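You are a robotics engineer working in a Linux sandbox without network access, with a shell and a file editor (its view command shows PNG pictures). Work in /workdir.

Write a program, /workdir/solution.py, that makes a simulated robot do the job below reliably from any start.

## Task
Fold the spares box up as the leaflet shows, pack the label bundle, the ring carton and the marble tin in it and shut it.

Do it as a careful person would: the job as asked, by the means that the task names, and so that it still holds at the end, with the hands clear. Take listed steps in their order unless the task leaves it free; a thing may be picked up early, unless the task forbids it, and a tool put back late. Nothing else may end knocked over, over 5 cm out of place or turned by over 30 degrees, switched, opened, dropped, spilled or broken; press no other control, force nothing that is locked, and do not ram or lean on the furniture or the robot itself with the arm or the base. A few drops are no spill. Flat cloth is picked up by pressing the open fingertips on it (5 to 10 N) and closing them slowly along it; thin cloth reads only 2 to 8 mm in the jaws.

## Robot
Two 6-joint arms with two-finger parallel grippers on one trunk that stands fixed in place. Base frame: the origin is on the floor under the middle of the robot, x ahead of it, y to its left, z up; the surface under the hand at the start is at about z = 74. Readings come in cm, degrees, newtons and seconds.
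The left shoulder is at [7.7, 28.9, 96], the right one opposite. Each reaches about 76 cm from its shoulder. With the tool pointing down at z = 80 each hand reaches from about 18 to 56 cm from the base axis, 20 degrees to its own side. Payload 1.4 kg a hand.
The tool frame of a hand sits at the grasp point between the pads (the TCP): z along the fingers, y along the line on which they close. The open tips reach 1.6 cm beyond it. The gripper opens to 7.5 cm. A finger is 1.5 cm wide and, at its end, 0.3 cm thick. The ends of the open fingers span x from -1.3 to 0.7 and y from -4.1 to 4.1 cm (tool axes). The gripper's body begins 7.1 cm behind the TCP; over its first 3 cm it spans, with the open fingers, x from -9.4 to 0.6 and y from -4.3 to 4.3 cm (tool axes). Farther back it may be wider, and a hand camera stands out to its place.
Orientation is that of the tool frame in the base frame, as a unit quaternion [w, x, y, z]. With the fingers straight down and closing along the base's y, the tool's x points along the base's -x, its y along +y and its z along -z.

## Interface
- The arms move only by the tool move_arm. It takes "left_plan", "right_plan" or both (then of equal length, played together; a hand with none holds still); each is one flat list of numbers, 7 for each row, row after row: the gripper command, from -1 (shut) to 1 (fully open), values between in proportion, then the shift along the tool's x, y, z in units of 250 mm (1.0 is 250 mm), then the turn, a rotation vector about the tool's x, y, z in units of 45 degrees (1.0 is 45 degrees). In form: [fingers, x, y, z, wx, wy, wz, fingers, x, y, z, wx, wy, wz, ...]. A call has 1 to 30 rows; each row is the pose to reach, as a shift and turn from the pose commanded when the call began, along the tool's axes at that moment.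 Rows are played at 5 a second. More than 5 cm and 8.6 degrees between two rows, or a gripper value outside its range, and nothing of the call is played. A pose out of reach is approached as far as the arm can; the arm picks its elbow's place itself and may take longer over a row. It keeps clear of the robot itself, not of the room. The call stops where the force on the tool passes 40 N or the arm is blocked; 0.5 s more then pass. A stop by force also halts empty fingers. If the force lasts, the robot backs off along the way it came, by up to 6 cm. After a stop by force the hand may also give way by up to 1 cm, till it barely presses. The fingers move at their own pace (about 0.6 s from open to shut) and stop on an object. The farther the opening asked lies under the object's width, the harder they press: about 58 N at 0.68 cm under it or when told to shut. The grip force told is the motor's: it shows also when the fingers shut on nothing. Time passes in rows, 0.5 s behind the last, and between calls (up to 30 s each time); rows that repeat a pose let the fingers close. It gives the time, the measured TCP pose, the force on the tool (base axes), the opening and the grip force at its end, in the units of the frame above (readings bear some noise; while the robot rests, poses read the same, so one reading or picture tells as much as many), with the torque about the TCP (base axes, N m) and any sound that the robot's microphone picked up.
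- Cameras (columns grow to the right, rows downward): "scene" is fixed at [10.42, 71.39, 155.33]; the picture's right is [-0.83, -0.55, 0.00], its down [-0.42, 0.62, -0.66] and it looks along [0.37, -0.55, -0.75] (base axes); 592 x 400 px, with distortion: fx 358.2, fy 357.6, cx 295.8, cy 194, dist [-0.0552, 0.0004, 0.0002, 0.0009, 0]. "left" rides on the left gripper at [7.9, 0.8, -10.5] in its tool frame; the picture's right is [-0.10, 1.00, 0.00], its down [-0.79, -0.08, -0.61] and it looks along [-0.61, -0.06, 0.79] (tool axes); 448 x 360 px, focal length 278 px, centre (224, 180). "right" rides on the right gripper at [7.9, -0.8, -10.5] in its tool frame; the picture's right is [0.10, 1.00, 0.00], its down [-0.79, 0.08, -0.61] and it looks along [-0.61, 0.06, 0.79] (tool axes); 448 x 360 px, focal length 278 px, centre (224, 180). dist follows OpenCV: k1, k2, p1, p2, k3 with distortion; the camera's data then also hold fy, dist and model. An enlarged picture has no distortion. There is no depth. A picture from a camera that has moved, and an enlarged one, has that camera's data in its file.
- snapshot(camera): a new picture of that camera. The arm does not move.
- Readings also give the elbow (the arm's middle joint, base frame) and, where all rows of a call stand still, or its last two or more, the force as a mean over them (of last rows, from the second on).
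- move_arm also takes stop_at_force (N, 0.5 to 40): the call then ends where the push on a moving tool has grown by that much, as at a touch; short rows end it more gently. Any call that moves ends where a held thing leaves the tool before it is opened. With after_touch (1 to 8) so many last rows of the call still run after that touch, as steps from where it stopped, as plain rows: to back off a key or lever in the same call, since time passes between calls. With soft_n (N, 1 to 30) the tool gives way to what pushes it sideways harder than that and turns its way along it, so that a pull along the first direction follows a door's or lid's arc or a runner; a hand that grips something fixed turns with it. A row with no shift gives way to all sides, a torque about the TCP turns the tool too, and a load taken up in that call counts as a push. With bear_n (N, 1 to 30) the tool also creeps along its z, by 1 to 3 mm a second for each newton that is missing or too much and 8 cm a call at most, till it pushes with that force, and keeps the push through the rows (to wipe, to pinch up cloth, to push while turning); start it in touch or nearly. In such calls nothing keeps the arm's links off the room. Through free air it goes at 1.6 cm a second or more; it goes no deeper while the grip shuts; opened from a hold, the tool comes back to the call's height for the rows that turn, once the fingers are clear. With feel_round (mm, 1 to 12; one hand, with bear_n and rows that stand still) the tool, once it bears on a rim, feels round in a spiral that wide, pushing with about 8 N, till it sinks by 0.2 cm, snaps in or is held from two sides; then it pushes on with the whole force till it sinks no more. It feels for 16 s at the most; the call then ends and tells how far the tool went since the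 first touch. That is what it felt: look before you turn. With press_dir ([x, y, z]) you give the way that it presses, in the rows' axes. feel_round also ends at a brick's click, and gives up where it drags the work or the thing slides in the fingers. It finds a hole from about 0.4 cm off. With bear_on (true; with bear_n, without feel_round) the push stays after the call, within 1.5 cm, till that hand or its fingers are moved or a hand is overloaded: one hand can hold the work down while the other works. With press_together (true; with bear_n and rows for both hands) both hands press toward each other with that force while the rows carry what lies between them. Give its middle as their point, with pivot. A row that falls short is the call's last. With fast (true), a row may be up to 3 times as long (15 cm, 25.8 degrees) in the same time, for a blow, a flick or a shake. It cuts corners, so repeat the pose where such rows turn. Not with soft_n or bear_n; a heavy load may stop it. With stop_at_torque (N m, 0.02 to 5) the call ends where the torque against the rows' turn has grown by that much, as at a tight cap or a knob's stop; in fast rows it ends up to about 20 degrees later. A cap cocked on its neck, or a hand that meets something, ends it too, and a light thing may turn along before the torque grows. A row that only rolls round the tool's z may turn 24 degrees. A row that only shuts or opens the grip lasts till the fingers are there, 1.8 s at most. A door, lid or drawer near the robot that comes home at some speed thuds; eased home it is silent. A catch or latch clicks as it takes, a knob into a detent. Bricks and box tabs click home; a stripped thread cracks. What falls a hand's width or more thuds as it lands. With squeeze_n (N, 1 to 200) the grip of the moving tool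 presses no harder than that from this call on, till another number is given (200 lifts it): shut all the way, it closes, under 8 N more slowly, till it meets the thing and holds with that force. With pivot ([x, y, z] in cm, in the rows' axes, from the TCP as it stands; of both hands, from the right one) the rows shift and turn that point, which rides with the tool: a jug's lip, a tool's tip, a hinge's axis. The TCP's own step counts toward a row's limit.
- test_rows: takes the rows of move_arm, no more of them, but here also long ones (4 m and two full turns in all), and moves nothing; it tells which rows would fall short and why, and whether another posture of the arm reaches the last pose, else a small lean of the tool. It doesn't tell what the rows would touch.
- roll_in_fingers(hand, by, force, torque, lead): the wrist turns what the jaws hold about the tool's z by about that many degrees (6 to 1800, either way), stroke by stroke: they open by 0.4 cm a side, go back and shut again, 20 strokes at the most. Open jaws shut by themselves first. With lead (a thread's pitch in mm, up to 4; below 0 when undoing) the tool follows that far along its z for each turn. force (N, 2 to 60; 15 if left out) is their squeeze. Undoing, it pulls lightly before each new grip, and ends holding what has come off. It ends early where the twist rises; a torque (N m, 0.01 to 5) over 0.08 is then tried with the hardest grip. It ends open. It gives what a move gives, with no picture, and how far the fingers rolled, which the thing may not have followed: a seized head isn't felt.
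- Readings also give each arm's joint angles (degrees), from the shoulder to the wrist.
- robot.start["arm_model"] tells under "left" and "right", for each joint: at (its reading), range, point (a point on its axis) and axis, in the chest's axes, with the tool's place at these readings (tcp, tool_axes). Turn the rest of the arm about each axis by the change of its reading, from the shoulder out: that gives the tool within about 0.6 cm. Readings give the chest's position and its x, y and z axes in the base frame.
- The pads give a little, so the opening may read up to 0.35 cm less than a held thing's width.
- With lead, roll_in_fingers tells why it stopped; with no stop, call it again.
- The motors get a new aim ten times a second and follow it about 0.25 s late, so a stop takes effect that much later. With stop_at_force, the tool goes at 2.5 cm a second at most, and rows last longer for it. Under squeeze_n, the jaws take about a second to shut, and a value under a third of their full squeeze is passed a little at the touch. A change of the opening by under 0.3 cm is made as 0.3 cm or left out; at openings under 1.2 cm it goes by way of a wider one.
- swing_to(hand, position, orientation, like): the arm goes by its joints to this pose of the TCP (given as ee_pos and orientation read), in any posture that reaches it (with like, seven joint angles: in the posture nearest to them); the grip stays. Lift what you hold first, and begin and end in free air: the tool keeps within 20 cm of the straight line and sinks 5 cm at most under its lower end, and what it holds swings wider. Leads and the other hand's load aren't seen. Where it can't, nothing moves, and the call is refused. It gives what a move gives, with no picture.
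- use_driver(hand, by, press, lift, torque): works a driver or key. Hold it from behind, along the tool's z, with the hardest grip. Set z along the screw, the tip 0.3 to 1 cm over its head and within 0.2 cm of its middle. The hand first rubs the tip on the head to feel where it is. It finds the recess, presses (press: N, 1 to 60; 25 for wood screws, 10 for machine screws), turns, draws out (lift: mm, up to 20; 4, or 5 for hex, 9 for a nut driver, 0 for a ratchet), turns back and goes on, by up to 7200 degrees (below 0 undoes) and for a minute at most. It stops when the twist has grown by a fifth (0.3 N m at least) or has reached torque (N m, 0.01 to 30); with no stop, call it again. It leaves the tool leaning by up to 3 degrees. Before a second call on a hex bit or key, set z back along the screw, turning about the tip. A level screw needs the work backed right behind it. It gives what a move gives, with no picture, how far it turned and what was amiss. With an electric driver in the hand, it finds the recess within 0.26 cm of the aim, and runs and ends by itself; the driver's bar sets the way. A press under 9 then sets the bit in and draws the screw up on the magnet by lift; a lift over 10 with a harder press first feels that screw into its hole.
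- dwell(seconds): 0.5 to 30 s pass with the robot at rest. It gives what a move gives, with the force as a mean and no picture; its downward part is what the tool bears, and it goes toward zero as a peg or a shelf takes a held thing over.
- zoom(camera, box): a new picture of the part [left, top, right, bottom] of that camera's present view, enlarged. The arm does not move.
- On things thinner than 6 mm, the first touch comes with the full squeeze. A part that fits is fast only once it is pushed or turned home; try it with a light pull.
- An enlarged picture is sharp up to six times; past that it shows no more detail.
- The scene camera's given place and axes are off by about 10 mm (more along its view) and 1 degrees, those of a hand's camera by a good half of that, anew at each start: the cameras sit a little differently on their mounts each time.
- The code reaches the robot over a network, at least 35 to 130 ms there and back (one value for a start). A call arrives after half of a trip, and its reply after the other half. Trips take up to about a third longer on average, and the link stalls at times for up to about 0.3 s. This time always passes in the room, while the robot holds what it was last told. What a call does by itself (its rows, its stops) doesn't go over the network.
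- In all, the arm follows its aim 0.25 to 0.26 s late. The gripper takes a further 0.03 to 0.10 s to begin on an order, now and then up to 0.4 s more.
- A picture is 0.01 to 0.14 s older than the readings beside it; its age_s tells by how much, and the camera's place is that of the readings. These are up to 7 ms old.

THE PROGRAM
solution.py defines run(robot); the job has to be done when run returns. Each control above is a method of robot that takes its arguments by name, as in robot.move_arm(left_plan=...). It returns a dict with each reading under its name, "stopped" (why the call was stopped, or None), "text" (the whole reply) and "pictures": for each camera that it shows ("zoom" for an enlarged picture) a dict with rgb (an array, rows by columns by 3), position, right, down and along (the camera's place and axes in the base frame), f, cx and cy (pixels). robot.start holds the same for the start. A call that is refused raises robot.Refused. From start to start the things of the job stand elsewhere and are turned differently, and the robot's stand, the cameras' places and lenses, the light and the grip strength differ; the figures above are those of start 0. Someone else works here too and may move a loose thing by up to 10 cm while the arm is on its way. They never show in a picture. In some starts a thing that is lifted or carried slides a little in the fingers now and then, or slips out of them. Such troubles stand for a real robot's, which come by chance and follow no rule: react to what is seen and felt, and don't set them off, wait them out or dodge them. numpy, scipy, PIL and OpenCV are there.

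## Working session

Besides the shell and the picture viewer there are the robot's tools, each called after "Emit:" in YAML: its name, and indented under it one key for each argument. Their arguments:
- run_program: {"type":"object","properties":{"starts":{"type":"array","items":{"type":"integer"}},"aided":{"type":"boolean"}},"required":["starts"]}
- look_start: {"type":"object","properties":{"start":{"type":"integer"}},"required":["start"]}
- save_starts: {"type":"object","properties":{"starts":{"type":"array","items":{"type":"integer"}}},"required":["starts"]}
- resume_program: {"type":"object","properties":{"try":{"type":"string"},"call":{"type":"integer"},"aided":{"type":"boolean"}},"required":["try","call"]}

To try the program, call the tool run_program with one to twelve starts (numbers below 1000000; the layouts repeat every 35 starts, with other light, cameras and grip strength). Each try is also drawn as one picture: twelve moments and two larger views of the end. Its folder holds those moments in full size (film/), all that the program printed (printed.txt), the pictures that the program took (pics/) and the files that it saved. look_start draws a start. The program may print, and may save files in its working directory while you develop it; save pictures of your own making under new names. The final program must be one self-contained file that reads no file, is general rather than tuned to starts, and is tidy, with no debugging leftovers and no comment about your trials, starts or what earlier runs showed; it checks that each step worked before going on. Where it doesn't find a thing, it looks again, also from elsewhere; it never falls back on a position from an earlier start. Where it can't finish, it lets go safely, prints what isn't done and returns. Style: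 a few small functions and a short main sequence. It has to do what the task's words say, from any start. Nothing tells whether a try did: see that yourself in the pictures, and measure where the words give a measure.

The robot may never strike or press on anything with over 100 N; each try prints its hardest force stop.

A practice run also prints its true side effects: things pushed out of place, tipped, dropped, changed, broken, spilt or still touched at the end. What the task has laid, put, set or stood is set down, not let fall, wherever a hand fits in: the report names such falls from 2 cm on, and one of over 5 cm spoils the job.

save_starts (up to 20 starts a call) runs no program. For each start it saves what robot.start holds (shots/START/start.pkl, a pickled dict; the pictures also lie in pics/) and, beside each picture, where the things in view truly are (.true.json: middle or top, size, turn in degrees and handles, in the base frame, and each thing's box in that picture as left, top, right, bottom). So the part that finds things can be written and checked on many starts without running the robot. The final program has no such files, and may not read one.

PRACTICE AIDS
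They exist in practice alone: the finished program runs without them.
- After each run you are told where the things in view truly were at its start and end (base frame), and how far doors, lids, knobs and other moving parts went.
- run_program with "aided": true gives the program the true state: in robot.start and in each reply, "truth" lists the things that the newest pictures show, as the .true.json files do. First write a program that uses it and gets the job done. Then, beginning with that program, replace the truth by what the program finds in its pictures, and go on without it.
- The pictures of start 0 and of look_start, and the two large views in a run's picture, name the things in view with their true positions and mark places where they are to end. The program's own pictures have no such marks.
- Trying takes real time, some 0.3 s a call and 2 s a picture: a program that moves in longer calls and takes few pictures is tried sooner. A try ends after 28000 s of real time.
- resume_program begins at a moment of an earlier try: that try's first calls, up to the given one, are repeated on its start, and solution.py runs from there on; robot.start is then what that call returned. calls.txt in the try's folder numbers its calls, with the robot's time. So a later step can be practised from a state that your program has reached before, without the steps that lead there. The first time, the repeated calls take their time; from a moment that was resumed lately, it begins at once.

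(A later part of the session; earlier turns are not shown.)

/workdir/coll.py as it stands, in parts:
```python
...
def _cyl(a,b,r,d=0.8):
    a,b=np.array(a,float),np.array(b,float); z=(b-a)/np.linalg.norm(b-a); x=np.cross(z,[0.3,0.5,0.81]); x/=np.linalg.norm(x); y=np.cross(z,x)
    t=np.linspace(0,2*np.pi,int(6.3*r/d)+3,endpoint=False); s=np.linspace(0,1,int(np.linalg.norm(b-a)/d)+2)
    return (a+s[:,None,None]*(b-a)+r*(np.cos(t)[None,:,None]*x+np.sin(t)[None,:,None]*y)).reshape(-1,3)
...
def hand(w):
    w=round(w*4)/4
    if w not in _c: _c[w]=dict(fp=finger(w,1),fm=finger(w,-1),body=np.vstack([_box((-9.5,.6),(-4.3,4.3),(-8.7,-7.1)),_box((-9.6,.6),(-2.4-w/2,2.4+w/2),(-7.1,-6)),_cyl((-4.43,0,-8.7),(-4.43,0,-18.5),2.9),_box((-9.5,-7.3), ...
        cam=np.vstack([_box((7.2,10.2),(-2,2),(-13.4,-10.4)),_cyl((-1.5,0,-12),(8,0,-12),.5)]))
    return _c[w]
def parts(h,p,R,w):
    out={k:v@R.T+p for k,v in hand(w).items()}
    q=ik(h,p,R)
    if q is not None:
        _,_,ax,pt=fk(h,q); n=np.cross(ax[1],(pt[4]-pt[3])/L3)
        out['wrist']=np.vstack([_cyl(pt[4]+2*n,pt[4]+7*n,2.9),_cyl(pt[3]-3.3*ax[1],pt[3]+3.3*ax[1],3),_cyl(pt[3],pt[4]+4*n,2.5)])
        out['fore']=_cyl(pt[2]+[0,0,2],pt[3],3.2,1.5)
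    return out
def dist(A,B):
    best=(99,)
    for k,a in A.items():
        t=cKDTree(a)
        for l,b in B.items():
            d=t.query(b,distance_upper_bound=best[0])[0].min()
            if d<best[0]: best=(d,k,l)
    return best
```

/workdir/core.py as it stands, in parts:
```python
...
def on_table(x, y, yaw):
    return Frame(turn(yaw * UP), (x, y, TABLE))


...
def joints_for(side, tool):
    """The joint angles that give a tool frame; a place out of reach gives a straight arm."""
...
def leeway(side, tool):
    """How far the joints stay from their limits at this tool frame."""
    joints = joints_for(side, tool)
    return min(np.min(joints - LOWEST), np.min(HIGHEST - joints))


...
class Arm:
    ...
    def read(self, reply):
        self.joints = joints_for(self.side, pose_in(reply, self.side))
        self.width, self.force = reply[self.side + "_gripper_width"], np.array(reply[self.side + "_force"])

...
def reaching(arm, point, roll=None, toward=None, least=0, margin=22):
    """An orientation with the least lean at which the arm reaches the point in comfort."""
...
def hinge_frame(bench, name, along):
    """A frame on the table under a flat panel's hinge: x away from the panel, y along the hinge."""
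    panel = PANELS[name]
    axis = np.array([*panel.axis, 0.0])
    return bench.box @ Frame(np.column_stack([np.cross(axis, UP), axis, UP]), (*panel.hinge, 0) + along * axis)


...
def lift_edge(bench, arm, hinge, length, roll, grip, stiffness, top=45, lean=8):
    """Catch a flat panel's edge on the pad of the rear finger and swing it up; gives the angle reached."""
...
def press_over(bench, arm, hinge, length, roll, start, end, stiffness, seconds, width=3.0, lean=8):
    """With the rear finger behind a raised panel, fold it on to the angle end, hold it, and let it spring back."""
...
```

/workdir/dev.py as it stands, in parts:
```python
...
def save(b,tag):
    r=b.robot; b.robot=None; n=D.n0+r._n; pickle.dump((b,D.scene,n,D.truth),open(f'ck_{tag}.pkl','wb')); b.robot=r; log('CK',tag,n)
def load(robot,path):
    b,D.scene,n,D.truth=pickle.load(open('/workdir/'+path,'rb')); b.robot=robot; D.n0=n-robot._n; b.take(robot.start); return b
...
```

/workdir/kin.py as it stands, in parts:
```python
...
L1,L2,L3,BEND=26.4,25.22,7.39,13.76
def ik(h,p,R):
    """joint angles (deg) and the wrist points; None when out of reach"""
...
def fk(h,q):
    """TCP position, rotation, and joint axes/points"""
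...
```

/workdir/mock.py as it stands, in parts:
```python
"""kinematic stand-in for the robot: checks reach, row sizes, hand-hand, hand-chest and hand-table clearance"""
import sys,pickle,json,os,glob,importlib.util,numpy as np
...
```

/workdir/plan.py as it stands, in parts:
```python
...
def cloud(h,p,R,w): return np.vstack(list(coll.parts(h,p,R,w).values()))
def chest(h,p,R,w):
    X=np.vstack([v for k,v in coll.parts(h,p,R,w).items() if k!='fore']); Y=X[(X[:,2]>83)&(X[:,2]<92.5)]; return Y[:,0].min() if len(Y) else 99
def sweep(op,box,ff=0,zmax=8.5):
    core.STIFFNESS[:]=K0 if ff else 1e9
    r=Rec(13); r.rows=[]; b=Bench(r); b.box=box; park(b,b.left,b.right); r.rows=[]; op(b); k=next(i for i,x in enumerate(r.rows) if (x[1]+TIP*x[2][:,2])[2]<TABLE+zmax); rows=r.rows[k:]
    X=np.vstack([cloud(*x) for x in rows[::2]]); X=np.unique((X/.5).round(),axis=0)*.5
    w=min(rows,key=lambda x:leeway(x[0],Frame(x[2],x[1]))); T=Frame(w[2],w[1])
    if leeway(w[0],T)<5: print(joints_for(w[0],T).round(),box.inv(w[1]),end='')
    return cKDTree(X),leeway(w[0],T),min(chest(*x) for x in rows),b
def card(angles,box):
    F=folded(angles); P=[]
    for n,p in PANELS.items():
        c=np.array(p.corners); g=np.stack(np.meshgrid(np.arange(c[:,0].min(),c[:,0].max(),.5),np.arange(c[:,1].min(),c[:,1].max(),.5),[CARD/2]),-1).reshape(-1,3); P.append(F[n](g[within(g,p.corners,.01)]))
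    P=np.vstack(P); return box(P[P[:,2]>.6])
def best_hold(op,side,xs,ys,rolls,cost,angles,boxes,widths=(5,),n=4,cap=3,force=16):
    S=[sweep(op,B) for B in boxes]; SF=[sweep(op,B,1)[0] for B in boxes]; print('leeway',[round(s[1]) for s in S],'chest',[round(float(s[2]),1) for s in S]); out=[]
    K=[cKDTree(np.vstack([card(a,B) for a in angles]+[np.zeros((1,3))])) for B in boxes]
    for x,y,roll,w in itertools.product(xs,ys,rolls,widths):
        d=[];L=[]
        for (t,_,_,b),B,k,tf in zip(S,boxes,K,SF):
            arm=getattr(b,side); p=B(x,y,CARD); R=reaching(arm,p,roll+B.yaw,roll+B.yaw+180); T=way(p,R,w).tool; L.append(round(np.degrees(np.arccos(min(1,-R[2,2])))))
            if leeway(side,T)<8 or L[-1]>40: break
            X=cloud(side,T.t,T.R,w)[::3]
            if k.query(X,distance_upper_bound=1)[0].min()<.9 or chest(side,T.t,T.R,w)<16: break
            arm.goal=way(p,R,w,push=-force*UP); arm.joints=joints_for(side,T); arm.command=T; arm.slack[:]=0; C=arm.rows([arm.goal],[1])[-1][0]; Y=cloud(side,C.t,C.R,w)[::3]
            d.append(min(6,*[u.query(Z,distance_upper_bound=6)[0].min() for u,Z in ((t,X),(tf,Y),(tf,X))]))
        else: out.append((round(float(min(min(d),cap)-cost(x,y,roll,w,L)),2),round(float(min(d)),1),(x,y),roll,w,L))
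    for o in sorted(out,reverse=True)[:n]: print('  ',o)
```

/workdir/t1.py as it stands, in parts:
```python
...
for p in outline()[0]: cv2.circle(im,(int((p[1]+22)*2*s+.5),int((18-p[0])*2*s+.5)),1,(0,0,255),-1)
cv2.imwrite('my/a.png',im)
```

```bash
cd /workdir && cat > t11.py <<'E'
import pickle,re,numpy as np,collections,coll
from scipy.spatial import cKDTree
H=pickle.load(open('runs/036_start17/hits.pkl','rb'))
S=[]; other=collections.Counter()
def pair(A,B):
    out={}
    for k,a in A.items():
        t=cKDTree(a)
        for l,b in B.items(): out[k,l]=min(12,t.query(b,distance_upper_bound=12)[0].min())
    return out
for At,AR,wa,Bs,BR,wb,txt in H:
    m=re.search(r'right hand would fall short: row (\d+).*?\(row (\d+): ([^;]*); short by ([\d.]+)',txt)
    if 'left hand' in txt: other['left '+re.search(r'left hand.*?\(row \d+: ([^;]*)',txt).group(1)]+=1; continue
    if not m:
        other[txt[:20]]+=1; S.append((0,At,AR,wa,Bs[-1],BR,wb)); continue
    other[m.group(3)]+=1
    if 'other arm' not in m.group(3): continue
    k=int(m.group(2))-4
    if k<1: other['early']+=1; continue
    d=Bs[0]-Bs[1]; p=Bs[k]+d/np.linalg.norm(d)*float(m.group(4))
    S.append((1,At,AR,wa,p,BR,wb))
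print(other)
pickle.dump(S,open('my/hits.pkl','wb'))
by=collections.defaultdict(list)
for hit,At,AR,wa,p,BR,wb in S:
    d,k,l=coll.dist(coll.parts('left',At,AR,wa),coll.parts('right',p,BR,wb)); n=lambda k:'f' if k in('fp','fm') else k
    by[hit,tuple(sorted((n(k),n(l))))].append(d)
for k in sorted(by): print(k,len(by[k]),np.percentile(by[k],[0,25,50,75,100]).round(1))
E
python3 t11.py
```

```text
Counter({'the arm would meet the other arm': 371, 'every row is in reac': 204, "the arm would meet the robot's body": 22, 'left joint 6 at its end (1 is at the shoulder)': 3})
(0, ('body', 'body')) 13 [0.  0.1 0.1 0.2 1. ]
(0, ('body', 'cam')) 81 [0.  0.1 0.1 0.6 3.9]
(0, ('body', 'f')) 39 [0.  0.1 0.1 0.2 2.7]
(0, ('cam', 'cam')) 26 [0.  0.1 0.2 0.9 2.8]
(0, ('cam', 'f')) 27 [0.  0.1 0.1 0.3 2.6]
(0, ('cam', 'wrist')) 1 [0.1 0.1 0.1 0.1 0.1]
(0, ('f', 'f')) 16 [0.  0.1 0.1 0.6 1.1]
(0, ('fore', 'wrist')) 1 [0.4 0.4 0.4 0.4 0.4]
(1, ('body', 'body')) 87 [0.  1.9 3.2 4.7 7.8]
(1, ('body', 'cam')) 60 [0.1 1.  2.5 3.9 6.9]
(1, ('body', 'f')) 155 [0.  0.7 1.9 3.3 7.2]
(1, ('body', 'wrist')) 22 [0.3 2.4 4.1 5.8 7.2]
(1, ('cam', 'cam')) 6 [0.1 0.5 1.9 3.5 5.2]
(1, ('cam', 'f')) 7 [0.  0.2 0.2 0.6 6.2]
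(1, ('cam', 'wrist')) 15 [0.1 0.2 0.6 2.6 7. ]
(1, ('f', 'f')) 10 [0.  0.1 0.8 1.6 3.9]
(1, ('f', 'wrist')) 1 [2.1 2.1 2.1 2.1 2.1]
(1, ('fore', 'wrist')) 1 [2.7 2.7 2.7 2.7 2.7]
(1, ('wrist', 'wrist')) 7 [1.6 4.9 5.1 5.2 7.5]
```

```bash
cd /workdir && cat > t12.py <<'E'
import pickle,numpy as np,collections
from kin import *
from scipy.optimize import least_squares
from scipy.spatial.distance import cdist
np.set_printoptions(precision=1,suppress=True,linewidth=200)
S=pickle.load(open('my/hits.pkl','rb'))
def skel(h,p,R):
    q=ik(h,p,R); _,_,ax,pt=fk(h,q); return pt,p,R,ax
D=[(s[0],skel('left',s[1],s[2]),skel('right',s[4],s[5])) for s in S]
t=np.linspace(0,1,25)[:,None]
def segs(K,x):
    pt,p,R,ax=K; n=np.cross(ax[1],(pt[4]-pt[3])/L3)
    f=lambda a,b:a+t*(b-a)
    return [f(pt[2],pt[3]),f(pt[3],pt[4]),f(p+R@[x[0],0,x[1]],p+R@[x[2],0,x[3]])]
def gap(d,x,full=False):
    A,B=segs(d[1],x),segs(d[2],x); r=x[4:7]
    G=np.array([[cdist(a,b).min()-r[i]-r[j] for j,b in enumerate(B)] for i,a in enumerate(A)])
    return G if full else G.min()
def res(x): return np.array([gap(d,x) if d[0] else min(0,gap(d,x)) for d in D])
for x0 in ([-4.43,-16.6,-4.43,-7,5,5,5],[-4.43,-16.6,0,0,5,5,4]):
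    x=least_squares(res,x0,loss='soft_l1',f_scale=.3).x; r=res(x); print(x,np.percentile(r,[0,1,5,25,75,95,99,100]))
    print(collections.Counter(np.unravel_index(gap(d,x,1).argmin(),(3,3)) for d in D if d[0]))
E
python3 t12.py
```

```text
[-14.1  -6.8  37.1  -8.2 -16.7   6.9  -1.5] [-4.9 -3.7 -1.9 -0.4  0.4  2.7  4.8  7.4]
Counter({(np.int64(1), np.int64(1)): 275, (np.int64(1), np.int64(2)): 56, (np.int64(2), np.int64(1)): 37, (np.int64(2), np.int64(2)): 3})
[-17.   -5.7  17.4 -10.4  -8.    6.9  -2.8] [-3.3 -3.  -2.  -0.4  0.4  2.9  4.8  7.3]
Counter({(np.int64(1), np.int64(1)): 287, (np.int64(1), np.int64(2)): 47, (np.int64(2), np.int64(1)): 37})
```

```bash
cd /workdir && cat >> t12.py <<'E'
E
python3 - <<'E'
import os; os.chdir('/workdir')
exec(open('t12.py').read().split('def segs')[0])
def sg(K):
    pt,p,R,ax=K; n=np.cross(ax[1],(pt[4]-pt[3])/L3); f=lambda a,b:a+t*(b-a); z=R[:,2]
    return dict(fore=f(pt[2],pt[3]),wr=f(pt[3],pt[4]),J4=pt[3:4],W=pt[4:5],W4=pt[4:5]+4*n,h5=f(pt[4],pt[4]+5*z),h10=f(pt[4],pt[4]+10*z),h16=f(pt[4],pt[4]+16.6*z),tcp=f(pt[4],p))
G=[(d[0],sg(d[1]),sg(d[2])) for d in D]
for k in G[0][1]:
    v=np.array([(h,cdist(a[k],b[k]).min()) for h,a,b in G]); print(k,'hit',np.percentile(v[v[:,0]==1,1],[0,2,10,25,50,75,90,98,100]),'free',np.percentile(v[v[:,0]==0,1],[0,2,10]))
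for ks in (['fore','wr'],['fore','wr','h5'],['fore','wr','h10'],['wr','h10'],['fore','wr','tcp']):
    v=np.array([(h,cdist(np.vstack([a[k] for k in ks]),np.vstack([b[k] for k in ks])).min()) for h,a,b in G]); print(ks,'hit',np.percentile(v[v[:,0]==1,1],[0,2,10,25,50,75,90,98,100]),'free',np.percentile(v[v[:,0]==0,1],[0,2,10]))
E
```

```text
fore hit [ 9.7 11.9 13.3 14.2 15.6 18.3 21.5 24.6 27.4] free [ 6.6 10.3 13.2]
wr hit [10.6 11.8 12.8 13.4 14.3 16.3 19.6 23.8 25. ] free [11.1 12.4 13.9]
J4 hit [10.6 12.2 13.5 14.5 16.  18.8 21.9 25.1 27.8] free [11.5 12.8 15.3]
W hit [12.4 12.8 13.3 14.1 15.2 17.8 21.1 24.5 25.1] free [11.1 13.1 14.1]
W4 hit [15.2 16.4 17.2 17.9 19.3 21.8 24.2 27.4 28.7] free [11.4 14.4 17.2]
h5 hit [10.5 11.3 12.3 13.  14.  15.8 18.8 22.5 24.5] free [ 9.6 11.  12.4]
h10 hit [ 7.5  9.2 11.  12.2 13.4 14.8 17.3 21.3 24.5] free [ 6.6  8.3 10.7]
h16 hit [ 3.3  6.3  9.  10.9 12.9 14.6 16.7 21.2 24.5] free [1.6 4.9 7.7]
tcp hit [ 4.7  8.7 10.4 12.5 13.8 15.  16.5 19.  21.8] free [0.9 6.  8.5]
['fore', 'wr'] hit [ 9.7 11.6 12.6 13.4 14.1 16.2 19.6 23.4 25. ] free [ 6.6 10.3 13. ]
['fore', 'wr', 'h5'] hit [ 9.7 10.9 12.  12.7 13.5 15.2 17.9 22.1 24.3] free [ 6.6  9.9 12. ]
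['fore', 'wr', 'h10'] hit [ 7.5  9.2 10.8 12.  13.1 14.4 17.1 21.  24.2] free [ 6.6  8.2 10.2]
['wr', 'h10'] hit [ 7.5  9.2 10.9 12.1 13.2 14.5 17.1 21.2 24.2] free [ 6.6  8.3 10.7]
['fore', 'wr', 'tcp'] hit [ 4.7  8.7 10.2 12.1 13.4 14.4 16.3 18.8 21.8] free [0.9 6.  8.3]
```

```bash
cd /workdir && python3 - <<'E'
import os,re; os.chdir('/workdir')
exec(open('t12.py').read().split('def segs')[0])
import coll
H=pickle.load(open('runs/036_start17/hits.pkl','rb'))
print(collections.Counter(re.sub(r'[\d.]+,? ?','',h[-1]) for h in H).most_common(8))
sh=np.array([[float(x) for x in re.search(r'short by ([\d.]+) cm and ([\d.]+)',h[-1]).groups()] for h in H if 'other arm' in h[-1]]); print(np.percentile(sh,[0,10,50,90,100],axis=0))
# contiguous to the end?
print(collections.Counter(re.search(r'row ([\d, ]+) \(',h[-1]).group(1).endswith('30') for h in H if 'other arm' in h[-1]))
# the closest points in each hand's own frame, for hits
rows=[]
for s,d in zip(S,D):
    if not s[0]: continue
    (ptl,pl,Rl,_),(ptr,pr,Rr,_)=d[1],d[2]
    rows.append((np.linalg.norm(ptl[4]-ptr[4]),Rl.T@(pr+Rr@[-4.43,0,-8]-pl),Rr.T@(pl+Rl@[-4.43,0,-8]-pr),s[3],s[6]))
rows.sort(key=lambda r:-r[0])
for r in rows[:14]: print(round(r[0],1),*r[1:])
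E
```

```text
[('right hand would fall short: row (row : the arm would meet the other arm; short by cm and degrees; another posture of the arm reaches the last pose)', 371), ('every row is in reach', 204), ("right hand would fall short: row (row : the arm would meet the robot's body; short by cm and degrees; another posture of the arm reaches the last pose)", 20), ('left hand would fall short: row (row : joint at its end (is at the shoulder); short by cm and degrees; another posture of the arm reaches the last pose)', 3), ("right hand would fall short: row (row : the arm would meet the robot's body; short by cm and degrees; no clear posture reaches the last pose from here; it does with the tool turned by [-] degrees about the base axes)", 2)]
[[0.3 0. ]
 [0.3 0. ]
 [0.6 0. ]
 [0.8 0. ]
 [0.9 0. ]]
Counter({True: 371})
25.1 [-28.7  -0.8 -14.4] [19.4 -4.1 -1.5] 4.0 4.0
25.0 [14.6 -5.5  1.4] [-25.5  -5.9 -10.3] 0.0 0.0
25.0 [-13.3  22.8 -12.8] [20.1  1.8 -4. ] 4.0 4.0
24.8 [  3.6 -21.7  -9.6] [16.9  7.6 -3.1] 7.5 7.5
24.8 [14.4  3.7 -1.9] [ -5.3 -19.5  -3.1] 4.0 4.0
24.8 [15.1 -6.3 -4.3] [-11.7 -18.8  -2.8] 7.5 4.0
24.6 [-21.   16.8 -15.5] [18.1 -7.6 -0.9] 4.0 7.5
24.5 [-25.4  -2.6 -10.8] [13.7  4.3  2.4] 7.5 0.0
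24.4 [15.6 -0.6  3.3] [ -6.2 -21.3 -16.4] 0.0 7.5
24.4 [16.3 -7.7 -0.6] [-21.1 -15.5 -12.8] 4.0 7.5
24.1 [13.4  8.3 -2.2] [-17.4  15.7  -5.4] 4.0 4.0
24.0 [ -8.3  24.2 -13. ] [20.3 -4.  -6.8] 0.0 4.0
23.3 [12.4 -5.2 -0.3] [-23.3   3.6  -6.8] 7.5 4.0
23.0 [16.3  0.7 -4. ] [-24.6   6.4  -7.5] 0.0 0.0
```

```bash
cd /workdir && python3 - <<'E'
import pickle,numpy as np,coll
from scipy.spatial import cKDTree
np.set_printoptions(precision=1,suppress=True,linewidth=200)
S=pickle.load(open('my/hits.pkl','rb')); names=['fp','fm','body','cam','wrist','fore']; M=[]
for hit,At,AR,wa,p,BR,wb in S:
    A,B=coll.parts('left',At,AR,wa),coll.parts('right',p,BR,wb)
    M.append([[min(15,cKDTree(A[a]).query(B[b],distance_upper_bound=15)[0].min()) for b in names] for a in names])
M=np.array(M); h=np.array([s[0] for s in S])==1; np.save('my/hitM.npy',M)
print(names); print('hit min'); print(M[h].min(0)); print('hit 3%'); print(np.percentile(M[h],3,axis=0)); print('free 3%'); print(np.percentile(M[~h],3,axis=0))
E
```

```text
['fp', 'fm', 'body', 'cam', 'wrist', 'fore']
hit min
[[0.1 0.2 0.1 1.7 2.9 6.4]
 [0.  0.1 0.1 0.2 2.9 6.9]
 [0.  0.  0.  0.1 2.4 4.6]
 [0.  0.2 0.1 0.1 0.1 2. ]
 [1.6 0.8 0.3 0.1 1.6 2.7]
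 [2.9 2.9 2.2 0.7 3.9 4.7]]
hit 3%
[[ 1.1  2.1  1.2  6.3  6.3 11.2]
 [ 0.7  0.9  0.2  4.9  6.9 10.6]
 [ 0.1  0.3  0.1  1.3  4.6  7.3]
 [ 2.7  4.   0.6  3.3  4.2  6.9]
 [ 3.9  4.3  2.5  1.9  4.7  5.8]
 [ 7.1  8.3  5.2  4.5  5.7  7. ]]
free 3%
[[ 0.2  0.4  0.2  0.6  6.8 12.4]
 [ 0.2  0.1  0.1  0.1  6.5 11.5]
 [ 0.1  0.2  0.1  0.1  5.2  8.1]
 [ 0.2  0.1  0.   0.1  2.3  6.1]
 [ 6.4  4.7  2.9  2.7  5.3  5.9]
 [11.3 11.   7.   6.9  4.5  5.6]]
```

```bash
cd /workdir && cat > t13.py <<'E'
import pickle,numpy as np,coll
from kin import *
from scipy.spatial import cKDTree
from scipy.optimize import least_squares
np.set_printoptions(precision=1,suppress=True,linewidth=200)
S=pickle.load(open('my/hits.pkl','rb'))
def P(h,p,R,w):
    q=ik(h,p,R); _,_,ax,pt=fk(h,q); n=np.cross(ax[1],(pt[4]-pt[3])/L3); H=coll.hand(w); T=lambda v:np.asarray(v,float)@R.T+p; t=np.linspace(0,1,12)[:,None]; f=lambda a,b:a+t*(b-a)
    return dict(f=T(np.vstack([H['fp'],H['fm']]))[::3],grip=T(H['body'][H['body'][:,2]>-8.8])[::3],mot=f(T([-4.43,0,-9]),T([-4.43,0,-12.5])),j6=f(T([-4.43,0,-13]),T([-4.43,0,-17])),cam=T([[8.7,0,-12]]),j5=f(pt[4]+2*n,pt[4]+6*n),j4=f(pt[3]-2*ax[1],pt[3]+2*ax[1]),link=f(pt[3],pt[4]+4*n),fore=f(pt[2],pt[3]))
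M=[]
for hit,At,AR,wa,p,BR,wb in S:
    A,B=P('left',At,AR,wa),P('right',p,BR,wb); names=list(A)
    M.append([[cKDTree(A[a]).query(B[b])[0].min() for b in names] for a in names])
M=np.array(M); M=np.minimum(M,M.transpose(0,2,1)); h=np.array([s[0] for s in S])==1
print(names); print(np.sort(M,0)[3])
E
python3 t13.py
```

```text
['f', 'grip', 'mot', 'j6', 'cam', 'j5', 'j4', 'link', 'fore']
[[ 0.1  0.1  2.8  3.3  0.4  5.1  5.6  5.2  6.3]
 [ 0.1  0.1  3.1  3.2  0.4  4.5  4.3  4.6  6.1]
 [ 2.8  3.1  9.1  9.8  3.3 10.   9.6 10.3 11.4]
 [ 3.3  3.2  9.8 11.4  3.9  9.8  9.8 10.3 11.4]
 [ 0.4  0.4  3.3  3.9  1.5  5.2  5.5  5.7  6.2]
 [ 5.1  4.5 10.   9.8  5.2 11.8  9.4 10.5 10.5]
 [ 5.6  4.3  9.6  9.8  5.5  9.4  8.9  9.5  9. ]
 [ 5.2  4.6 10.3 10.3  5.7 10.5  9.5 10.7  9.7]
 [ 6.3  6.1 11.4 11.4  6.2 10.5  9.   9.7  9.7]]
```

```bash
cd /workdir && cat >> t13.py <<'E'
G=[2,3,5,6,7,8]; W=M[:,G][:,:,G].min((1,2)); Hd=M[:,[0,1]][:,:,G].min((1,2)); C=M[:,4][:,G].min(1); HH=M[:,[0,1,4]][:,:,[0,1,4]].min((1,2))
import matplotlib; matplotlib.use('Agg'); import matplotlib.pyplot as plt
f,a=plt.subplots(1,3,figsize=(13,4.3))
for ax,y,n in zip(a,(Hd,C,HH),('hand-wrist','cam-wrist','hand-hand')): ax.scatter(W[h],y[h],c='r',s=8); ax.scatter(W[~h],y[~h],c='b',s=8); ax.set_ylabel(n); ax.grid()
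plt.tight_layout(); plt.savefig('my/a.png',dpi=80)
E
python3 t13.py 2>&1 | tail -1
```

```text
ModuleNotFoundError: No module named 'matplotlib'
```

```bash
cd /workdir && sed -i '/^import matplotlib/,$d' t13.py && cat >> t13.py <<'E'
import cv2
I=np.full((420,1260,3),255,np.uint8)
for k,(y,n) in enumerate(zip((Hd,C,HH),('hand-wrist','cam-wrist','hand-hand'))):
    for g in range(0,22,2): cv2.line(I,(k*420+g*19,0),(k*420+g*19,420),(220,)*3); cv2.line(I,(k*420,419-g*19),(k*420+400,419-g*19),(220,)*3); cv2.putText(I,str(g),(k*420+g*19,415),0,.35,(0,0,0)); cv2.putText(I,str(g),(k*420,419-g*19),0,.35,(0,0,0))
    for a,b,c in zip(W,y,h):
        if a<21: cv2.circle(I,(int(k*420+a*19),int(419-b*19)),2,(0,0,255) if c else (255,0,0),-1)
    cv2.putText(I,n,(k*420+40,20),0,.5,(0,0,0))
cv2.imwrite('my/a.png',I)
E
python3 t13.py >/dev/null
```

```text
(no output)
```

View /workdir/my/a.png

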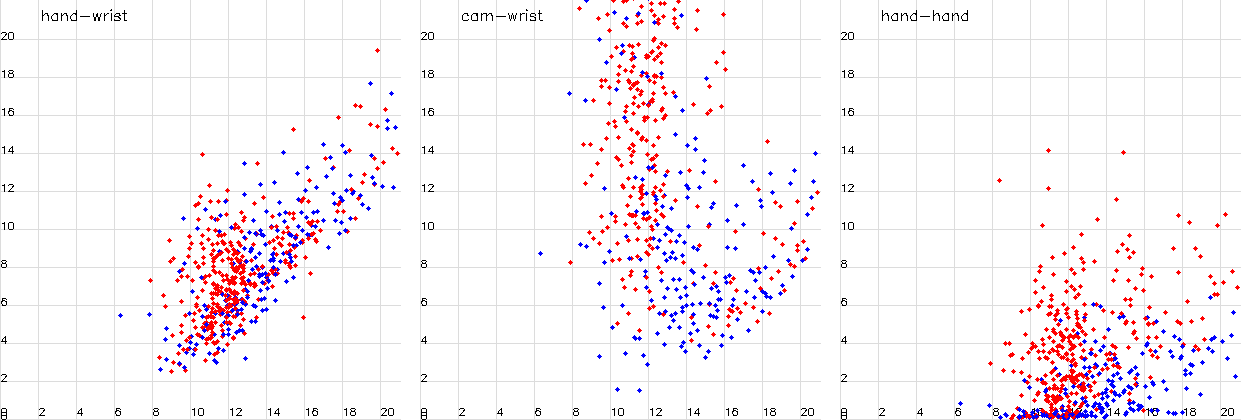

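```bash
cd /workdir && cat > t14.py <<'E'
import pickle,numpy as np
from kin import *
from scipy.optimize import least_squares
np.set_printoptions(precision=1,suppress=True,linewidth=200)
S=pickle.load(open('my/hits.pkl','rb')); h=np.array([s[0] for s in S])==1
def frames(hd,p,R):
    q=ik(hd,p,R); _,_,ax,pt=fk(hd,q); d=(pt[4]-pt[3])/L3; n=np.cross(ax[1],d); e=(pt[3]-pt[2])/L2; z=R[:,2]; 
    return [(p,R),(pt[4],np.column_stack([n,ax[1],d])),(pt[3],np.column_stack([np.cross(ax[1],e),ax[1],e]))]
F=[[frames('left',s[1],s[2]) for s in S],[frames('right',s[4],s[5]) for s in S]]
T=np.array([[[f[0] for f in s] for s in a] for a in F]); R=np.array([[[f[1] for f in s] for s in a] for a in F])
def model(x,own):
    K=len(own); c=x[:4*K].reshape(K,4); P=T[:,:,own]+np.einsum('ankij,kj->anki',R[:,:,own],c[:,:3])
    return np.linalg.norm(P[0][:,:,None]-P[1][:,None],axis=-1)-c[:,3][:,None]-c[:,3][None]
def res(x,own):
    g=model(x,own).min((1,2)); return np.where(h,g,np.minimum(g,0))
rng=np.random.default_rng(0)
for own in ([0],[0,0],[0,1],[0,0,1],[0,0,0,1],[0,0,1,2],[0,0,0,1,2]):
    best=None
    for _ in range(12):
        x0=np.concatenate([np.r_[rng.uniform(-9,9),0,rng.uniform(-16,-2),4] if o==0 else np.r_[rng.uniform(-3,5),0,rng.uniform(-8,0),4] for o in own])
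        r=least_squares(res,x0,args=(own,),loss='soft_l1',f_scale=.3,max_nfev=80)
        if best is None or r.cost<best.cost: best=r
    print(own,round(best.cost,1),best.x.reshape(-1,4).round(1).tolist(),np.percentile(res(best.x,own),[1,10,90,99]))
E
python3 t14.py
```

```text
[0] 227.0 [[-4.1, 0.3, -15.2, 7.5]] [-2.7 -1.6  4.5  9.1]
[0, 0] 152.3 [[-4.7, 0.2, -16.1, 7.2], [12.9, 0.2, -8.3, -1.1]] [-2.5 -1.3  2.5  6.6]
[0, 1] 153.0 [[16.0, -0.0, -9.1, -1.8], [0.7, 0.4, -0.9, 7.7]] [-3.1 -1.4  2.5  6.2]
[0, 0, 1] 104.8 [[-4.5, 0.5, -11.0, 6.3], [15.2, -0.3, -3.9, -0.8], [-2.1, -0.3, -3.0, 6.2]] [-2.2 -1.2  1.8  3.4]
[0, 0, 0, 1] 77.7 [[-4.6, 0.7, -7.3, 5.1], [8.0, 0.2, -12.1, 0.8], [-4.7, 0.0, -22.4, 4.9], [-6.7, -0.1, 0.3, 3.8]] [-2.3 -1.   1.2  2.6]
[0, 0, 1, 2] 66.6 [[8.4, -0.1, -12.7, 0.6], [-4.6, 0.7, -7.7, 5.1], [-6.5, -0.4, -0.2, 3.9], [0.5, -0.2, 0.9, 5.0]] [-2.  -0.8  1.1  2.7]
[0, 0, 0, 1, 2] 59.9 [[-9.8, -4.1, -7.8, 1.4], [8.4, -0.2, -12.0, 1.2], [-7.2, 6.7, -6.1, 1.4], [-5.5, -0.1, -0.7, 4.2], [0.7, -0.0, 0.2, 5.6]] [-1.6 -0.7  1.1  3.4]
```

```bash
cd /workdir && cat > t15.py <<'E'
import pickle,numpy as np,coll,collections
from kin import *
from scipy.spatial import cKDTree
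from scipy.optimize import least_squares
np.set_printoptions(precision=1,suppress=True,linewidth=200)
S=pickle.load(open('my/hits.pkl','rb'))
def P(h,p,R,w):
    q=ik(h,p,R); _,_,ax,pt=fk(h,q); n=-np.cross(ax[1],(pt[4]-pt[3])/L3); H=coll.hand(w); T=lambda v:np.asarray(v,float)@R.T+p; t=np.linspace(0,1,12)[:,None]; f=lambda a,b:a+t*(b-a)
    return dict(f=T(np.vstack([H['fp'],H['fm']]))[::3],grip=T(H['body'][H['body'][:,2]>-8.8])[::3],mot=f(T([-4.43,0,-7.5]),T([-4.43,0,-12.5])),j6=f(T([-4.43,0,-13]),T([-4.43,0,-17])),cam=T([[8.4,0,-12.2]]),j5=f(pt[4]+2*n,pt[4]+6*n),j4=f(pt[3]-1*ax[1],pt[3]+1*ax[1]),link=f(pt[3],pt[3]+4*n),fore=f(pt[2],pt[3]))
M=[]
for hit,At,AR,wa,p,BR,wb in S:
    A,B=P('left',At,AR,wa),P('right',p,BR,wb); names=list(A)
    M.append([[cKDTree(A[a]).query(B[b])[0].min() for b in names] for a in names])
M=np.array(M); M=np.minimum(M,M.transpose(0,2,1)); h=np.array([s[0] for s in S])==1
print(names); T0=np.sort(M,0)[3]; iu=np.triu_indices(9); X=M[:,iu[0],iu[1]]
def res(x):
    g=(X-x).min(1); return np.where(h,g,np.minimum(g,0))
x=T0[iu]-.3
for _ in range(3): x=least_squares(res,x,loss='soft_l1',f_scale=.3).x
T=np.zeros((9,9)); T[iu]=x; C=np.zeros((9,9),int); C[iu]=np.bincount((X-x).argmin(1)[h],minlength=45); print(T); print(C); print(np.percentile(res(x),[0,1,10,90,99,100]))
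E
python3 t15.py
```

```text
['f', 'grip', 'mot', 'j6', 'cam', 'j5', 'j4', 'link', 'fore']
[[-0.1  0.2  2.1  2.6  0.2  4.4  5.2  2.9  5.6]
 [ 0.   0.1  2.   2.9  0.1  4.   3.5  4.2  4.9]
 [ 0.   0.   7.3  8.5  1.1  6.7 10.1 11.  11.5]
 [ 0.   0.   0.   9.7  2.2  7.1  9.6  8.3 11.1]
 [ 0.   0.   0.   0.   1.2  5.   6.1  2.3  6.2]
 [ 0.   0.   0.   0.   0.   7.7  8.4  6.7  7. ]
 [ 0.   0.   0.   0.   0.   0.  10.2  7.   6. ]
 [ 0.   0.   0.   0.   0.   0.   0.   7.9  3.5]
 [ 0.   0.   0.   0.   0.   0.   0.   0.   5. ]]
[[ 0 19  0  0  0 38  2  0  0]
 [ 0  4  0  0  0 33  0  0  0]
 [ 0  0  0  0  0  0  0 16  2]
 [ 0  0  0  0  0 12  0  0  0]
 [ 0  0  0  0  0 43  9  0  0]
 [ 0  0  0  0  0 98 75 12  6]
 [ 0  0  0  0  0  0  0  2  0]
 [ 0  0  0  0  0  0  0  0  0]
 [ 0  0  0  0  0  0  0  0  0]]
[-2.2 -1.3 -0.5  0.8  1.8  2.9]
```

```bash
cd /workdir && python3 - <<'E'
s=open('coll.py').read()
s=s.replace("n=np.cross(ax[1],(pt[4]-pt[3])/L3)","n=-np.cross(ax[1],(pt[4]-pt[3])/L3)")
s=s.replace("_cyl(pt[4]+2*n,pt[4]+7*n,2.9),_cyl(pt[3]-3.3*ax[1],pt[3]+3.3*ax[1],3),_cyl(pt[3],pt[4]+4*n,2.5)","_cyl(pt[4]+2*n,pt[4]+8*n,3.1),_cyl(pt[3]-3.5*ax[1],pt[3]+3.5*ax[1],3.3),_cyl(pt[3],pt[4]+5*n,3.2),_cyl(pt[3],pt[3]+3*n,3.2)")
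open('coll.py','w').write(s)
E
python3 - <<'E'
import pickle,numpy as np,sys; sys.path.insert(0,'/workdir'); import coll
from scipy.spatial import cKDTree
np.set_printoptions(precision=1,suppress=True,linewidth=200)
S=pickle.load(open('/workdir/my/hits.pkl','rb')); out=[]
for hit,At,AR,wa,p,BR,wb in S:
    A,B=coll.parts('left',At,AR,wa),coll.parts('right',p,BR,wb); W=('wrist','fore'); al=lambda X,k=None:np.vstack([v for q,v in X.items() if k is None or q in k])
    out.append((hit,min(cKDTree(al(A,W)).query(al(B))[0].min(),cKDTree(al(B,W)).query(al(A))[0].min())))
o=np.array(out); print(np.percentile(o[o[:,0]==1,1],[0,5,25,50,75,95,99,100]),np.percentile(o[o[:,0]==0,1],[0,2,10,25]))
E
```

```text
[0.  0.1 0.7 1.2 1.8 2.7 3.4 5. ] [0.1 0.2 0.6 1.6]
```

```bash
cd /workdir && python3 - <<'E'
import pickle,re,numpy as np,sys; sys.path.insert(0,'/workdir'); import coll; from kin import *
np.set_printoptions(precision=0,suppress=True,linewidth=200)
for At,AR,wa,Bs,BR,wb,txt in pickle.load(open('runs/036_start17/hits.pkl','rb')):
    m=re.search(r"right hand would fall short: row (\d+).*?robot's body; short by ([\d.]+)",txt)
    if not m: continue
    k=int(m.group(1))-4; p=Bs[max(k,0)]; P=coll.parts('right',p,BR,wb); n=min(P,key=lambda n:P[n][:,0].min() if n!='fore' else 99)
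    print(k,m.group(2),p,ik('right',p,BR),n,P[n][P[n][:,0].argmin()])
E
```

```text
-1 1.4 [27. -3. 80.] [ 62.  18. 130.  12.  97. -57.] wrist [ 15.  -6. 103.]
-1 2.2 [ 22. -12.  78.] [ 56.  18. 136.  22. 102.   9.] cam [ 10. -17.  89.]
-1 7.4 [ 23. -20.  78.] [  63.   10.  159.   16.  114. -104.] wrist [  9. -16.  99.]
-1 3.3 [ 21. -13.  81.] [ 45.  -4. 151.  15.  80. -23.] wrist [ 14. -17. 105.]
-1 2.9 [ 27. -12.  75.] [  49.   25.  138.   18.   90. -106.] body [ 17. -12.  83.]
-1 5.3 [20. -5. 80.] [ 64.  22. 122.  35.  87. -39.] fp [12.  2. 86.]
-1 2.8 [ 27. -12.  79.] [  50.   17.  135.   29.   90. -108.] body [ 17. -12.  86.]
-1 7.0 [ 18. -13.  82.] [ 57.  -4. 146.  31.  78. -61.] fp [ 8. -9. 90.]
-1 4.2 [ 28. -10.  83.] [ 62.   3. 149.   5. 108. -88.] wrist [ 11. -14. 103.]
-1 1.5 [ 24. -19.  82.] [ 53.  -4. 151.  22. 104. -51.] wrist [ 12. -16. 105.]
-1 1.5 [ 19. -14.  87.] [  46.   -9.  137.   56.   68. -110.] fp [ 10. -15.  96.]
-1 2.0 [ 19. -26.  86.] [ 22.  -4. 140.  52.  98.  15.] cam [ 10. -23.  97.]
-1 0.3 [ 26. -14.  81.] [ 49.  11. 136.  34.  90. -92.] fp [ 15. -13.  86.]
-1 11.1 [19. -6. 75.] [ 66.  16. 152. -15.  95.  -0.] cam [ 10. -18.  82.]
-1 7.9 [ 19. -12.  76.] [ 54.  17. 144.  19.  76. -65.] body [12. -7. 85.]
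0 0.3 [ 21. -18.  84.] [ 48.  -4. 143.  34.  97.  -9.] cam [ 12. -25.  96.]
-1 2.9 [ 22. -10.  77.] [ 57.  22. 131.  26.  89. -47.] body [16. -2. 85.]
-1 5.0 [ 19. -11.  81.] [ 60.  -1. 147.  16.  94.  -6.] cam [ 11. -22.  91.]
-1 13.3 [ 15. -11.  76.] [ 62.   7. 155.   6.  74. -51.] fp [ 6. -7. 85.]
-1 6.7 [26. -4. 81.] [ 69.  21. 130.  17. 110. -76.] wrist [ 12.  -5. 102.]
2 0.6 [19. -5. 87.] [ 60.  17. 111.  53.  86.   4.] cam [ 12. -13.  98.]
-1 7.0 [ 21. -11.  76.] [ 59.  22. 134.  27.  84. -70.] fp [12. -6. 83.]
```

```bash
cd /workdir && python3 - <<'E'
s=open('coll.py').read()
s=s[:s.index('def dist')]+'''ARM=('wrist','fore'); PAD=2.0
def dist(A,B):
    best=(99,)
    for k,a in A.items():
        t=cKDTree(a)
        for l,b in B.items():
            d=t.query(b,distance_upper_bound=best[0]+PAD+.1)[0].min()-PAD*(k in ARM or l in ARM)
            if d<best[0]: best=(d,k,l)
    return best
def split(h,p,R,w):
    P=parts(h,p,R,w); return np.vstack([v for k,v in P.items() if k not in ARM]),np.vstack([v for k,v in P.items() if k in ARM])
def trees(L):
    return [cKDTree(np.unique((np.vstack([x[i] for x in L])/.5).round(),axis=0)*.5) for i in (0,1)]
def gap(T,X,top=6):
    return min(top,*[T[i].query(X[j][::3],distance_upper_bound=top+PAD)[0].min()-PAD*(i or j) for i in (0,1) for j in (0,1)])
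'''
open('coll.py','w').write(s)
s=open('plan.py').read()
s=s.replace("X=np.vstack([cloud(*x) for x in rows[::2]]); X=np.unique((X/.5).round(),axis=0)*.5","X=coll.trees([coll.split(*x) for x in rows[::2]])").replace("return cKDTree(X),leeway","return X,leeway")
s=s.replace("Y=cloud(side,C.t,C.R,w)[::3]","Y=coll.split(side,C.t,C.R,w); X=coll.split(side,T.t,T.R,w)").replace("min(6,*[u.query(Z,distance_upper_bound=6)[0].min() for u,Z in ((t,X),(tf,Y),(tf,X))])","min(coll.gap(u,Z) for u,Z in ((t,X),(tf,Y)))")
open('plan.py','w').write(s)
E
cat > t7.py <<'E'
from plan import *
boxes=[on_table(36.5,y,0) for y in (11,18)]
def op(side,s,yp,roll,lean2):
    def f(b):
        arm=getattr(b,side); H=hinge_frame(b,('side',s),-s*yp); lift_edge(b,arm,H,5.3,roll,6,14); press_over(b,arm,H,5.3,roll,45,152,16,4,3,lean2)
    return f
import sys,os
J=[(1,'left','right',90,yp,(200,240,270,300,320),range(-5,3,2)) for yp in (2,5.5)]+[(-1,'right','left',-90,yp,(70,90,110,130,160,200,240,260),range(-5,6,2)) for yp in (-6,-3)]
s,side,hold,roll,yp,rolls,ys=J[int(os.environ['K'])]
print(s,side,yp,end=' ')
best_hold(op(side,s,yp,roll,8),hold,range(-6,9,2),ys,rolls,lambda x,y,r,w,L:.1*abs(y-yp)+.01*max(L),[{('side',-1):90*(s>0)}],boxes,n=7)
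E
nproc; for k in 0 1 2 3; do K=$k python3 t7.py > tmp/o$k.txt 2>&1 & done; wait; cat tmp/o[0-3].txt
```

```text
2
1 left 2 leeway [9, 16] chest [38.7, 38.8]
   (-2.05, -1.7, (-4, 1), 270, 5, [6, 21])
   (-2.22, -1.9, (0, 1), 240, 5, [12, 24])
   (-2.22, -1.9, (-2, 1), 240, 5, [9, 21])
   (-2.22, -1.9, (-4, 1), 200, 5, [6, 24])
   (-2.26, -1.9, (0, 1), 270, 5, [12, 27])
   (-2.27, -1.9, (2, 1), 240, 5, [15, 27])
   (-2.27, -1.9, (-2, 1), 200, 5, [9, 27])
1 left 5.5 leeway [14, 17] chest [38.8, 38.8]
   (-2.3, -1.1, (-2, -5), 300, 5, [0, 12])
   (-2.4, -1.7, (-4, 1), 270, 5, [6, 21])
   (-2.52, -1.8, (0, 1), 240, 5, [12, 24])
   (-2.56, -1.8, (0, 1), 270, 5, [12, 27])
   (-2.57, -1.9, (-2, 1), 240, 5, [9, 21])
   (-2.58, -1.7, (-4, -1), 270, 5, [3, 18])
   (-2.59, -1.8, (0, 1), 200, 5, [12, 30])
-1 right -6 leeway [30, 15] chest [16.6, 16.7]
   (1.31, 2.4, (8, 5), 260, 5, [0, 0])
   (0.72, 1.8, (6, 5), 260, 5, [0, 0])
   (0.55, 1.4, (8, 3), 240, 5, [0, 0])
   (0.49, 1.4, (8, 3), 260, 5, [0, 0])
   (0.34, 1.4, (8, 5), 240, 5, [0, 0])
   (0.3, 1.0, (8, 1), 240, 5, [0, 0])
   (0.1, 1.0, (6, 3), 260, 5, [0, 0])
-1 right -3 [ 65.  84.  23.  78.  -6. -26.] [-7.2 -6.9  0. ][ 66.  83.  23.  80. -10. -25.] [-6.9 -7.1  1.7]leeway [25, 1] chest [16.6, 16.0]
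   (0.82, 1.6, (8, 5), 260, 5, [0, 0])
   (0.61, 1.4, (8, 5), 240, 5, [0, 0])
   (0.21, 0.8, (8, 3), 240, 5, [0, 0])
   (0.17, 1.0, (6, 5), 260, 5, [0, 0])
   (0.15, 0.7, (8, 3), 260, 5, [0, 0])
   (-0.18, 0.2, (8, 1), 240, 5, [0, 0])
   (-0.38, 0.2, (6, 3), 240, 5, [0, 0])
```

```bash
cd /workdir && cat >> plan.py <<'E'
def seek_hold(op,side,xr,yr,cost,angles,boxes,force=16,cap=2.5,n=5,N=500,shut=(0,5),keep=None):
    S=[sweep(op,B) for B in boxes]; SF=[sweep(op,B,1)[0] for B in boxes]; print('leeway',[round(s[1]) for s in S],'chest',[round(float(s[2]),1) for s in S])
    K=[cKDTree(np.vstack([card(a,B) for a in angles]+[np.zeros((1,3))])) for B in boxes]; rng=np.random.default_rng(0); seen={}
    def val(c):
        x,y,roll,lean,tw,w=c; d=[]; L=[]
        for (t,_,_,b),B,k,tf in zip(S,boxes,K,SF):
            arm=getattr(b,side); p=B(x,y,CARD); R=reaching(arm,p,roll+B.yaw,B.yaw+(roll+180 if w else tw),lean); T=way(p,R,w).tool; L.append(round(np.degrees(np.arccos(min(1,-R[2,2])))))
            if leeway(side,T)<8 or L[-1]>42: return None
            X=coll.split(side,T.t,T.R,w); P=coll.parts(side,T.t,T.R,w)
            if k.query(X[0][::3],distance_upper_bound=1.3)[0].min()<1.1 or chest(side,T.t,T.R,w)<17 or min(P['cam'][:,2].min(),P['body'][:,2].min())<TABLE+3: return None
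            arm.goal=way(p,R,w,push=-force*UP); arm.joints=joints_for(side,T); arm.command=T; arm.slack[:]=0; C=arm.rows([arm.goal],[1])[-1][0]
            if leeway(side,C)<3: return None
            d.append(min(coll.gap(t,X),coll.gap(tf,coll.split(side,C.t,C.R,w))))
        return round(float(min(min(d),cap)+.05*min(d)-cost(x,y,roll,w,L)),2),round(float(min(d)),1),L
    for i in range(N):
        good=sorted((v,c) for c,v in seen.items() if v)[::-1][:6]
        if i<N*.45 or not good: c=(rng.integers(xr[0],xr[1]+1),rng.integers(yr[0],yr[1]+1),rng.integers(36)*10,rng.integers(8)*5,rng.integers(36)*10,rng.choice(shut))
        else:
            c=np.array(good[rng.integers(len(good))][1])+rng.integers(-1,2,6)*[1,1,10,5,10,0]; c[:2]=np.clip(c[:2],(xr[0],yr[0]),(xr[1],yr[1])); c[3]=max(c[3],0)
        c=[int(v) for v in c]; c[4]*=(c[5]==0); c=tuple(c)
        if c not in seen: seen[c]=val(c)
    for v,c in sorted((v,c) for c,v in seen.items() if v)[::-1][:n]: print('  ',v,'xy,roll,lean,toward,w',c)
E
cat > t7.py <<'E'
from plan import *
boxes=[on_table(36.5,y,0) for y in (11,18)]
def op(side,s,yp,roll,lean2):
    def f(b):
        arm=getattr(b,side); H=hinge_frame(b,('side',s),-s*yp); lift_edge(b,arm,H,5.3,roll,6,14); press_over(b,arm,H,5.3,roll,45,152,16,4,3,lean2)
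    return f
import sys,os
J=[(1,'left','right',90,yp) for yp in (2,5.5)]+[(-1,'right','left',-90,yp) for yp in (-6,-4)]
s,side,hold,roll,yp=J[int(os.environ['K'])]
print(s,side,yp,end=' ')
seek_hold(op(side,s,yp,roll,8),hold,(-7,7),(-5,5),lambda x,y,r,w,L:.08*abs(y-yp)+.01*max(L)+.05*(w==0),[{('side',-1):90*(s>0)}],boxes,N=1200)
E
time (for k in 0 1 2 3; do K=$k python3 t7.py > tmp/o$k.txt 2>&1 & done; wait); cat tmp/o[0-3].txt
```

```text
1 left 2 leeway [9, 16] chest [38.7, 38.8]
   (2.42, 4.4, [25, 25]) xy,roll,lean,toward,w (-5, 2, 270, 25, 50, 0)
   (2.41, 3.2, [20, 20]) xy,roll,lean,toward,w (-5, 2, 280, 20, 60, 0)
   (2.4, 4.1, [25, 25]) xy,roll,lean,toward,w (-4, 2, 280, 25, 50, 0)
   (2.4, 2.9, [20, 20]) xy,roll,lean,toward,w (-4, 2, 280, 20, 50, 0)
   (2.39, 3.9, [25, 25]) xy,roll,lean,toward,w (-3, 2, 280, 25, 40, 0)
1 left 5.5 leeway [14, 17] chest [38.8, 38.8]
   (2.22, 3.1, [35, 35]) xy,roll,lean,toward,w (-5, 5, 190, 35, 30, 0)
   (2.2, 2.8, [35, 35]) xy,roll,lean,toward,w (-5, 5, 200, 35, 40, 0)
   (2.2, 2.8, [35, 35]) xy,roll,lean,toward,w (-5, 5, 190, 35, 40, 0)
   (2.19, 2.6, [35, 35]) xy,roll,lean,toward,w (-4, 5, 180, 35, 20, 0)
   (2.16, 3.1, [40, 40]) xy,roll,lean,toward,w (-5, 5, 190, 40, 50, 0)
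-1 right -6 leeway [30, 15] chest [16.6, 16.7]
   (1.94, 2.8, [25, 25]) xy,roll,lean,toward,w (7, -1, 250, 25, 250, 0)
   (1.94, 2.7, [25, 25]) xy,roll,lean,toward,w (7, -1, 270, 25, 240, 0)
   (1.93, 2.6, [25, 25]) xy,roll,lean,toward,w (6, -1, 250, 25, 250, 0)
   (1.93, 2.5, [25, 25]) xy,roll,lean,toward,w (7, -1, 260, 25, 260, 0)
   (1.93, 2.5, [25, 25]) xy,roll,lean,toward,w (6, -1, 270, 25, 240, 0)
-1 right -4 [ 65.  79.  24.  75.  -6. -26.] [-5.5 -4.2  3.8][ 64.  79.  24.  74.  -7. -26.] [-5.1 -4.4  3.2]leeway [27, 2] chest [16.6, 16.7]
   (1.93, 2.7, [25, 25]) xy,roll,lean,toward,w (7, 1, 260, 25, 260, 0)
   (1.93, 2.5, [25, 25]) xy,roll,lean,toward,w (6, 1, 260, 25, 260, 0)
   (1.91, 2.8, [20, 20]) xy,roll,lean,toward,w (7, 2, 270, 20, 250, 0)
   (1.91, 2.8, [20, 20]) xy,roll,lean,toward,w (7, 2, 260, 20, 250, 0)
   (1.91, 2.7, [20, 20]) xy,roll,lean,toward,w (7, 2, 250, 20, 260, 0)
real	0m23.712s
user	0m45.825s
sys	0m0.406s
```

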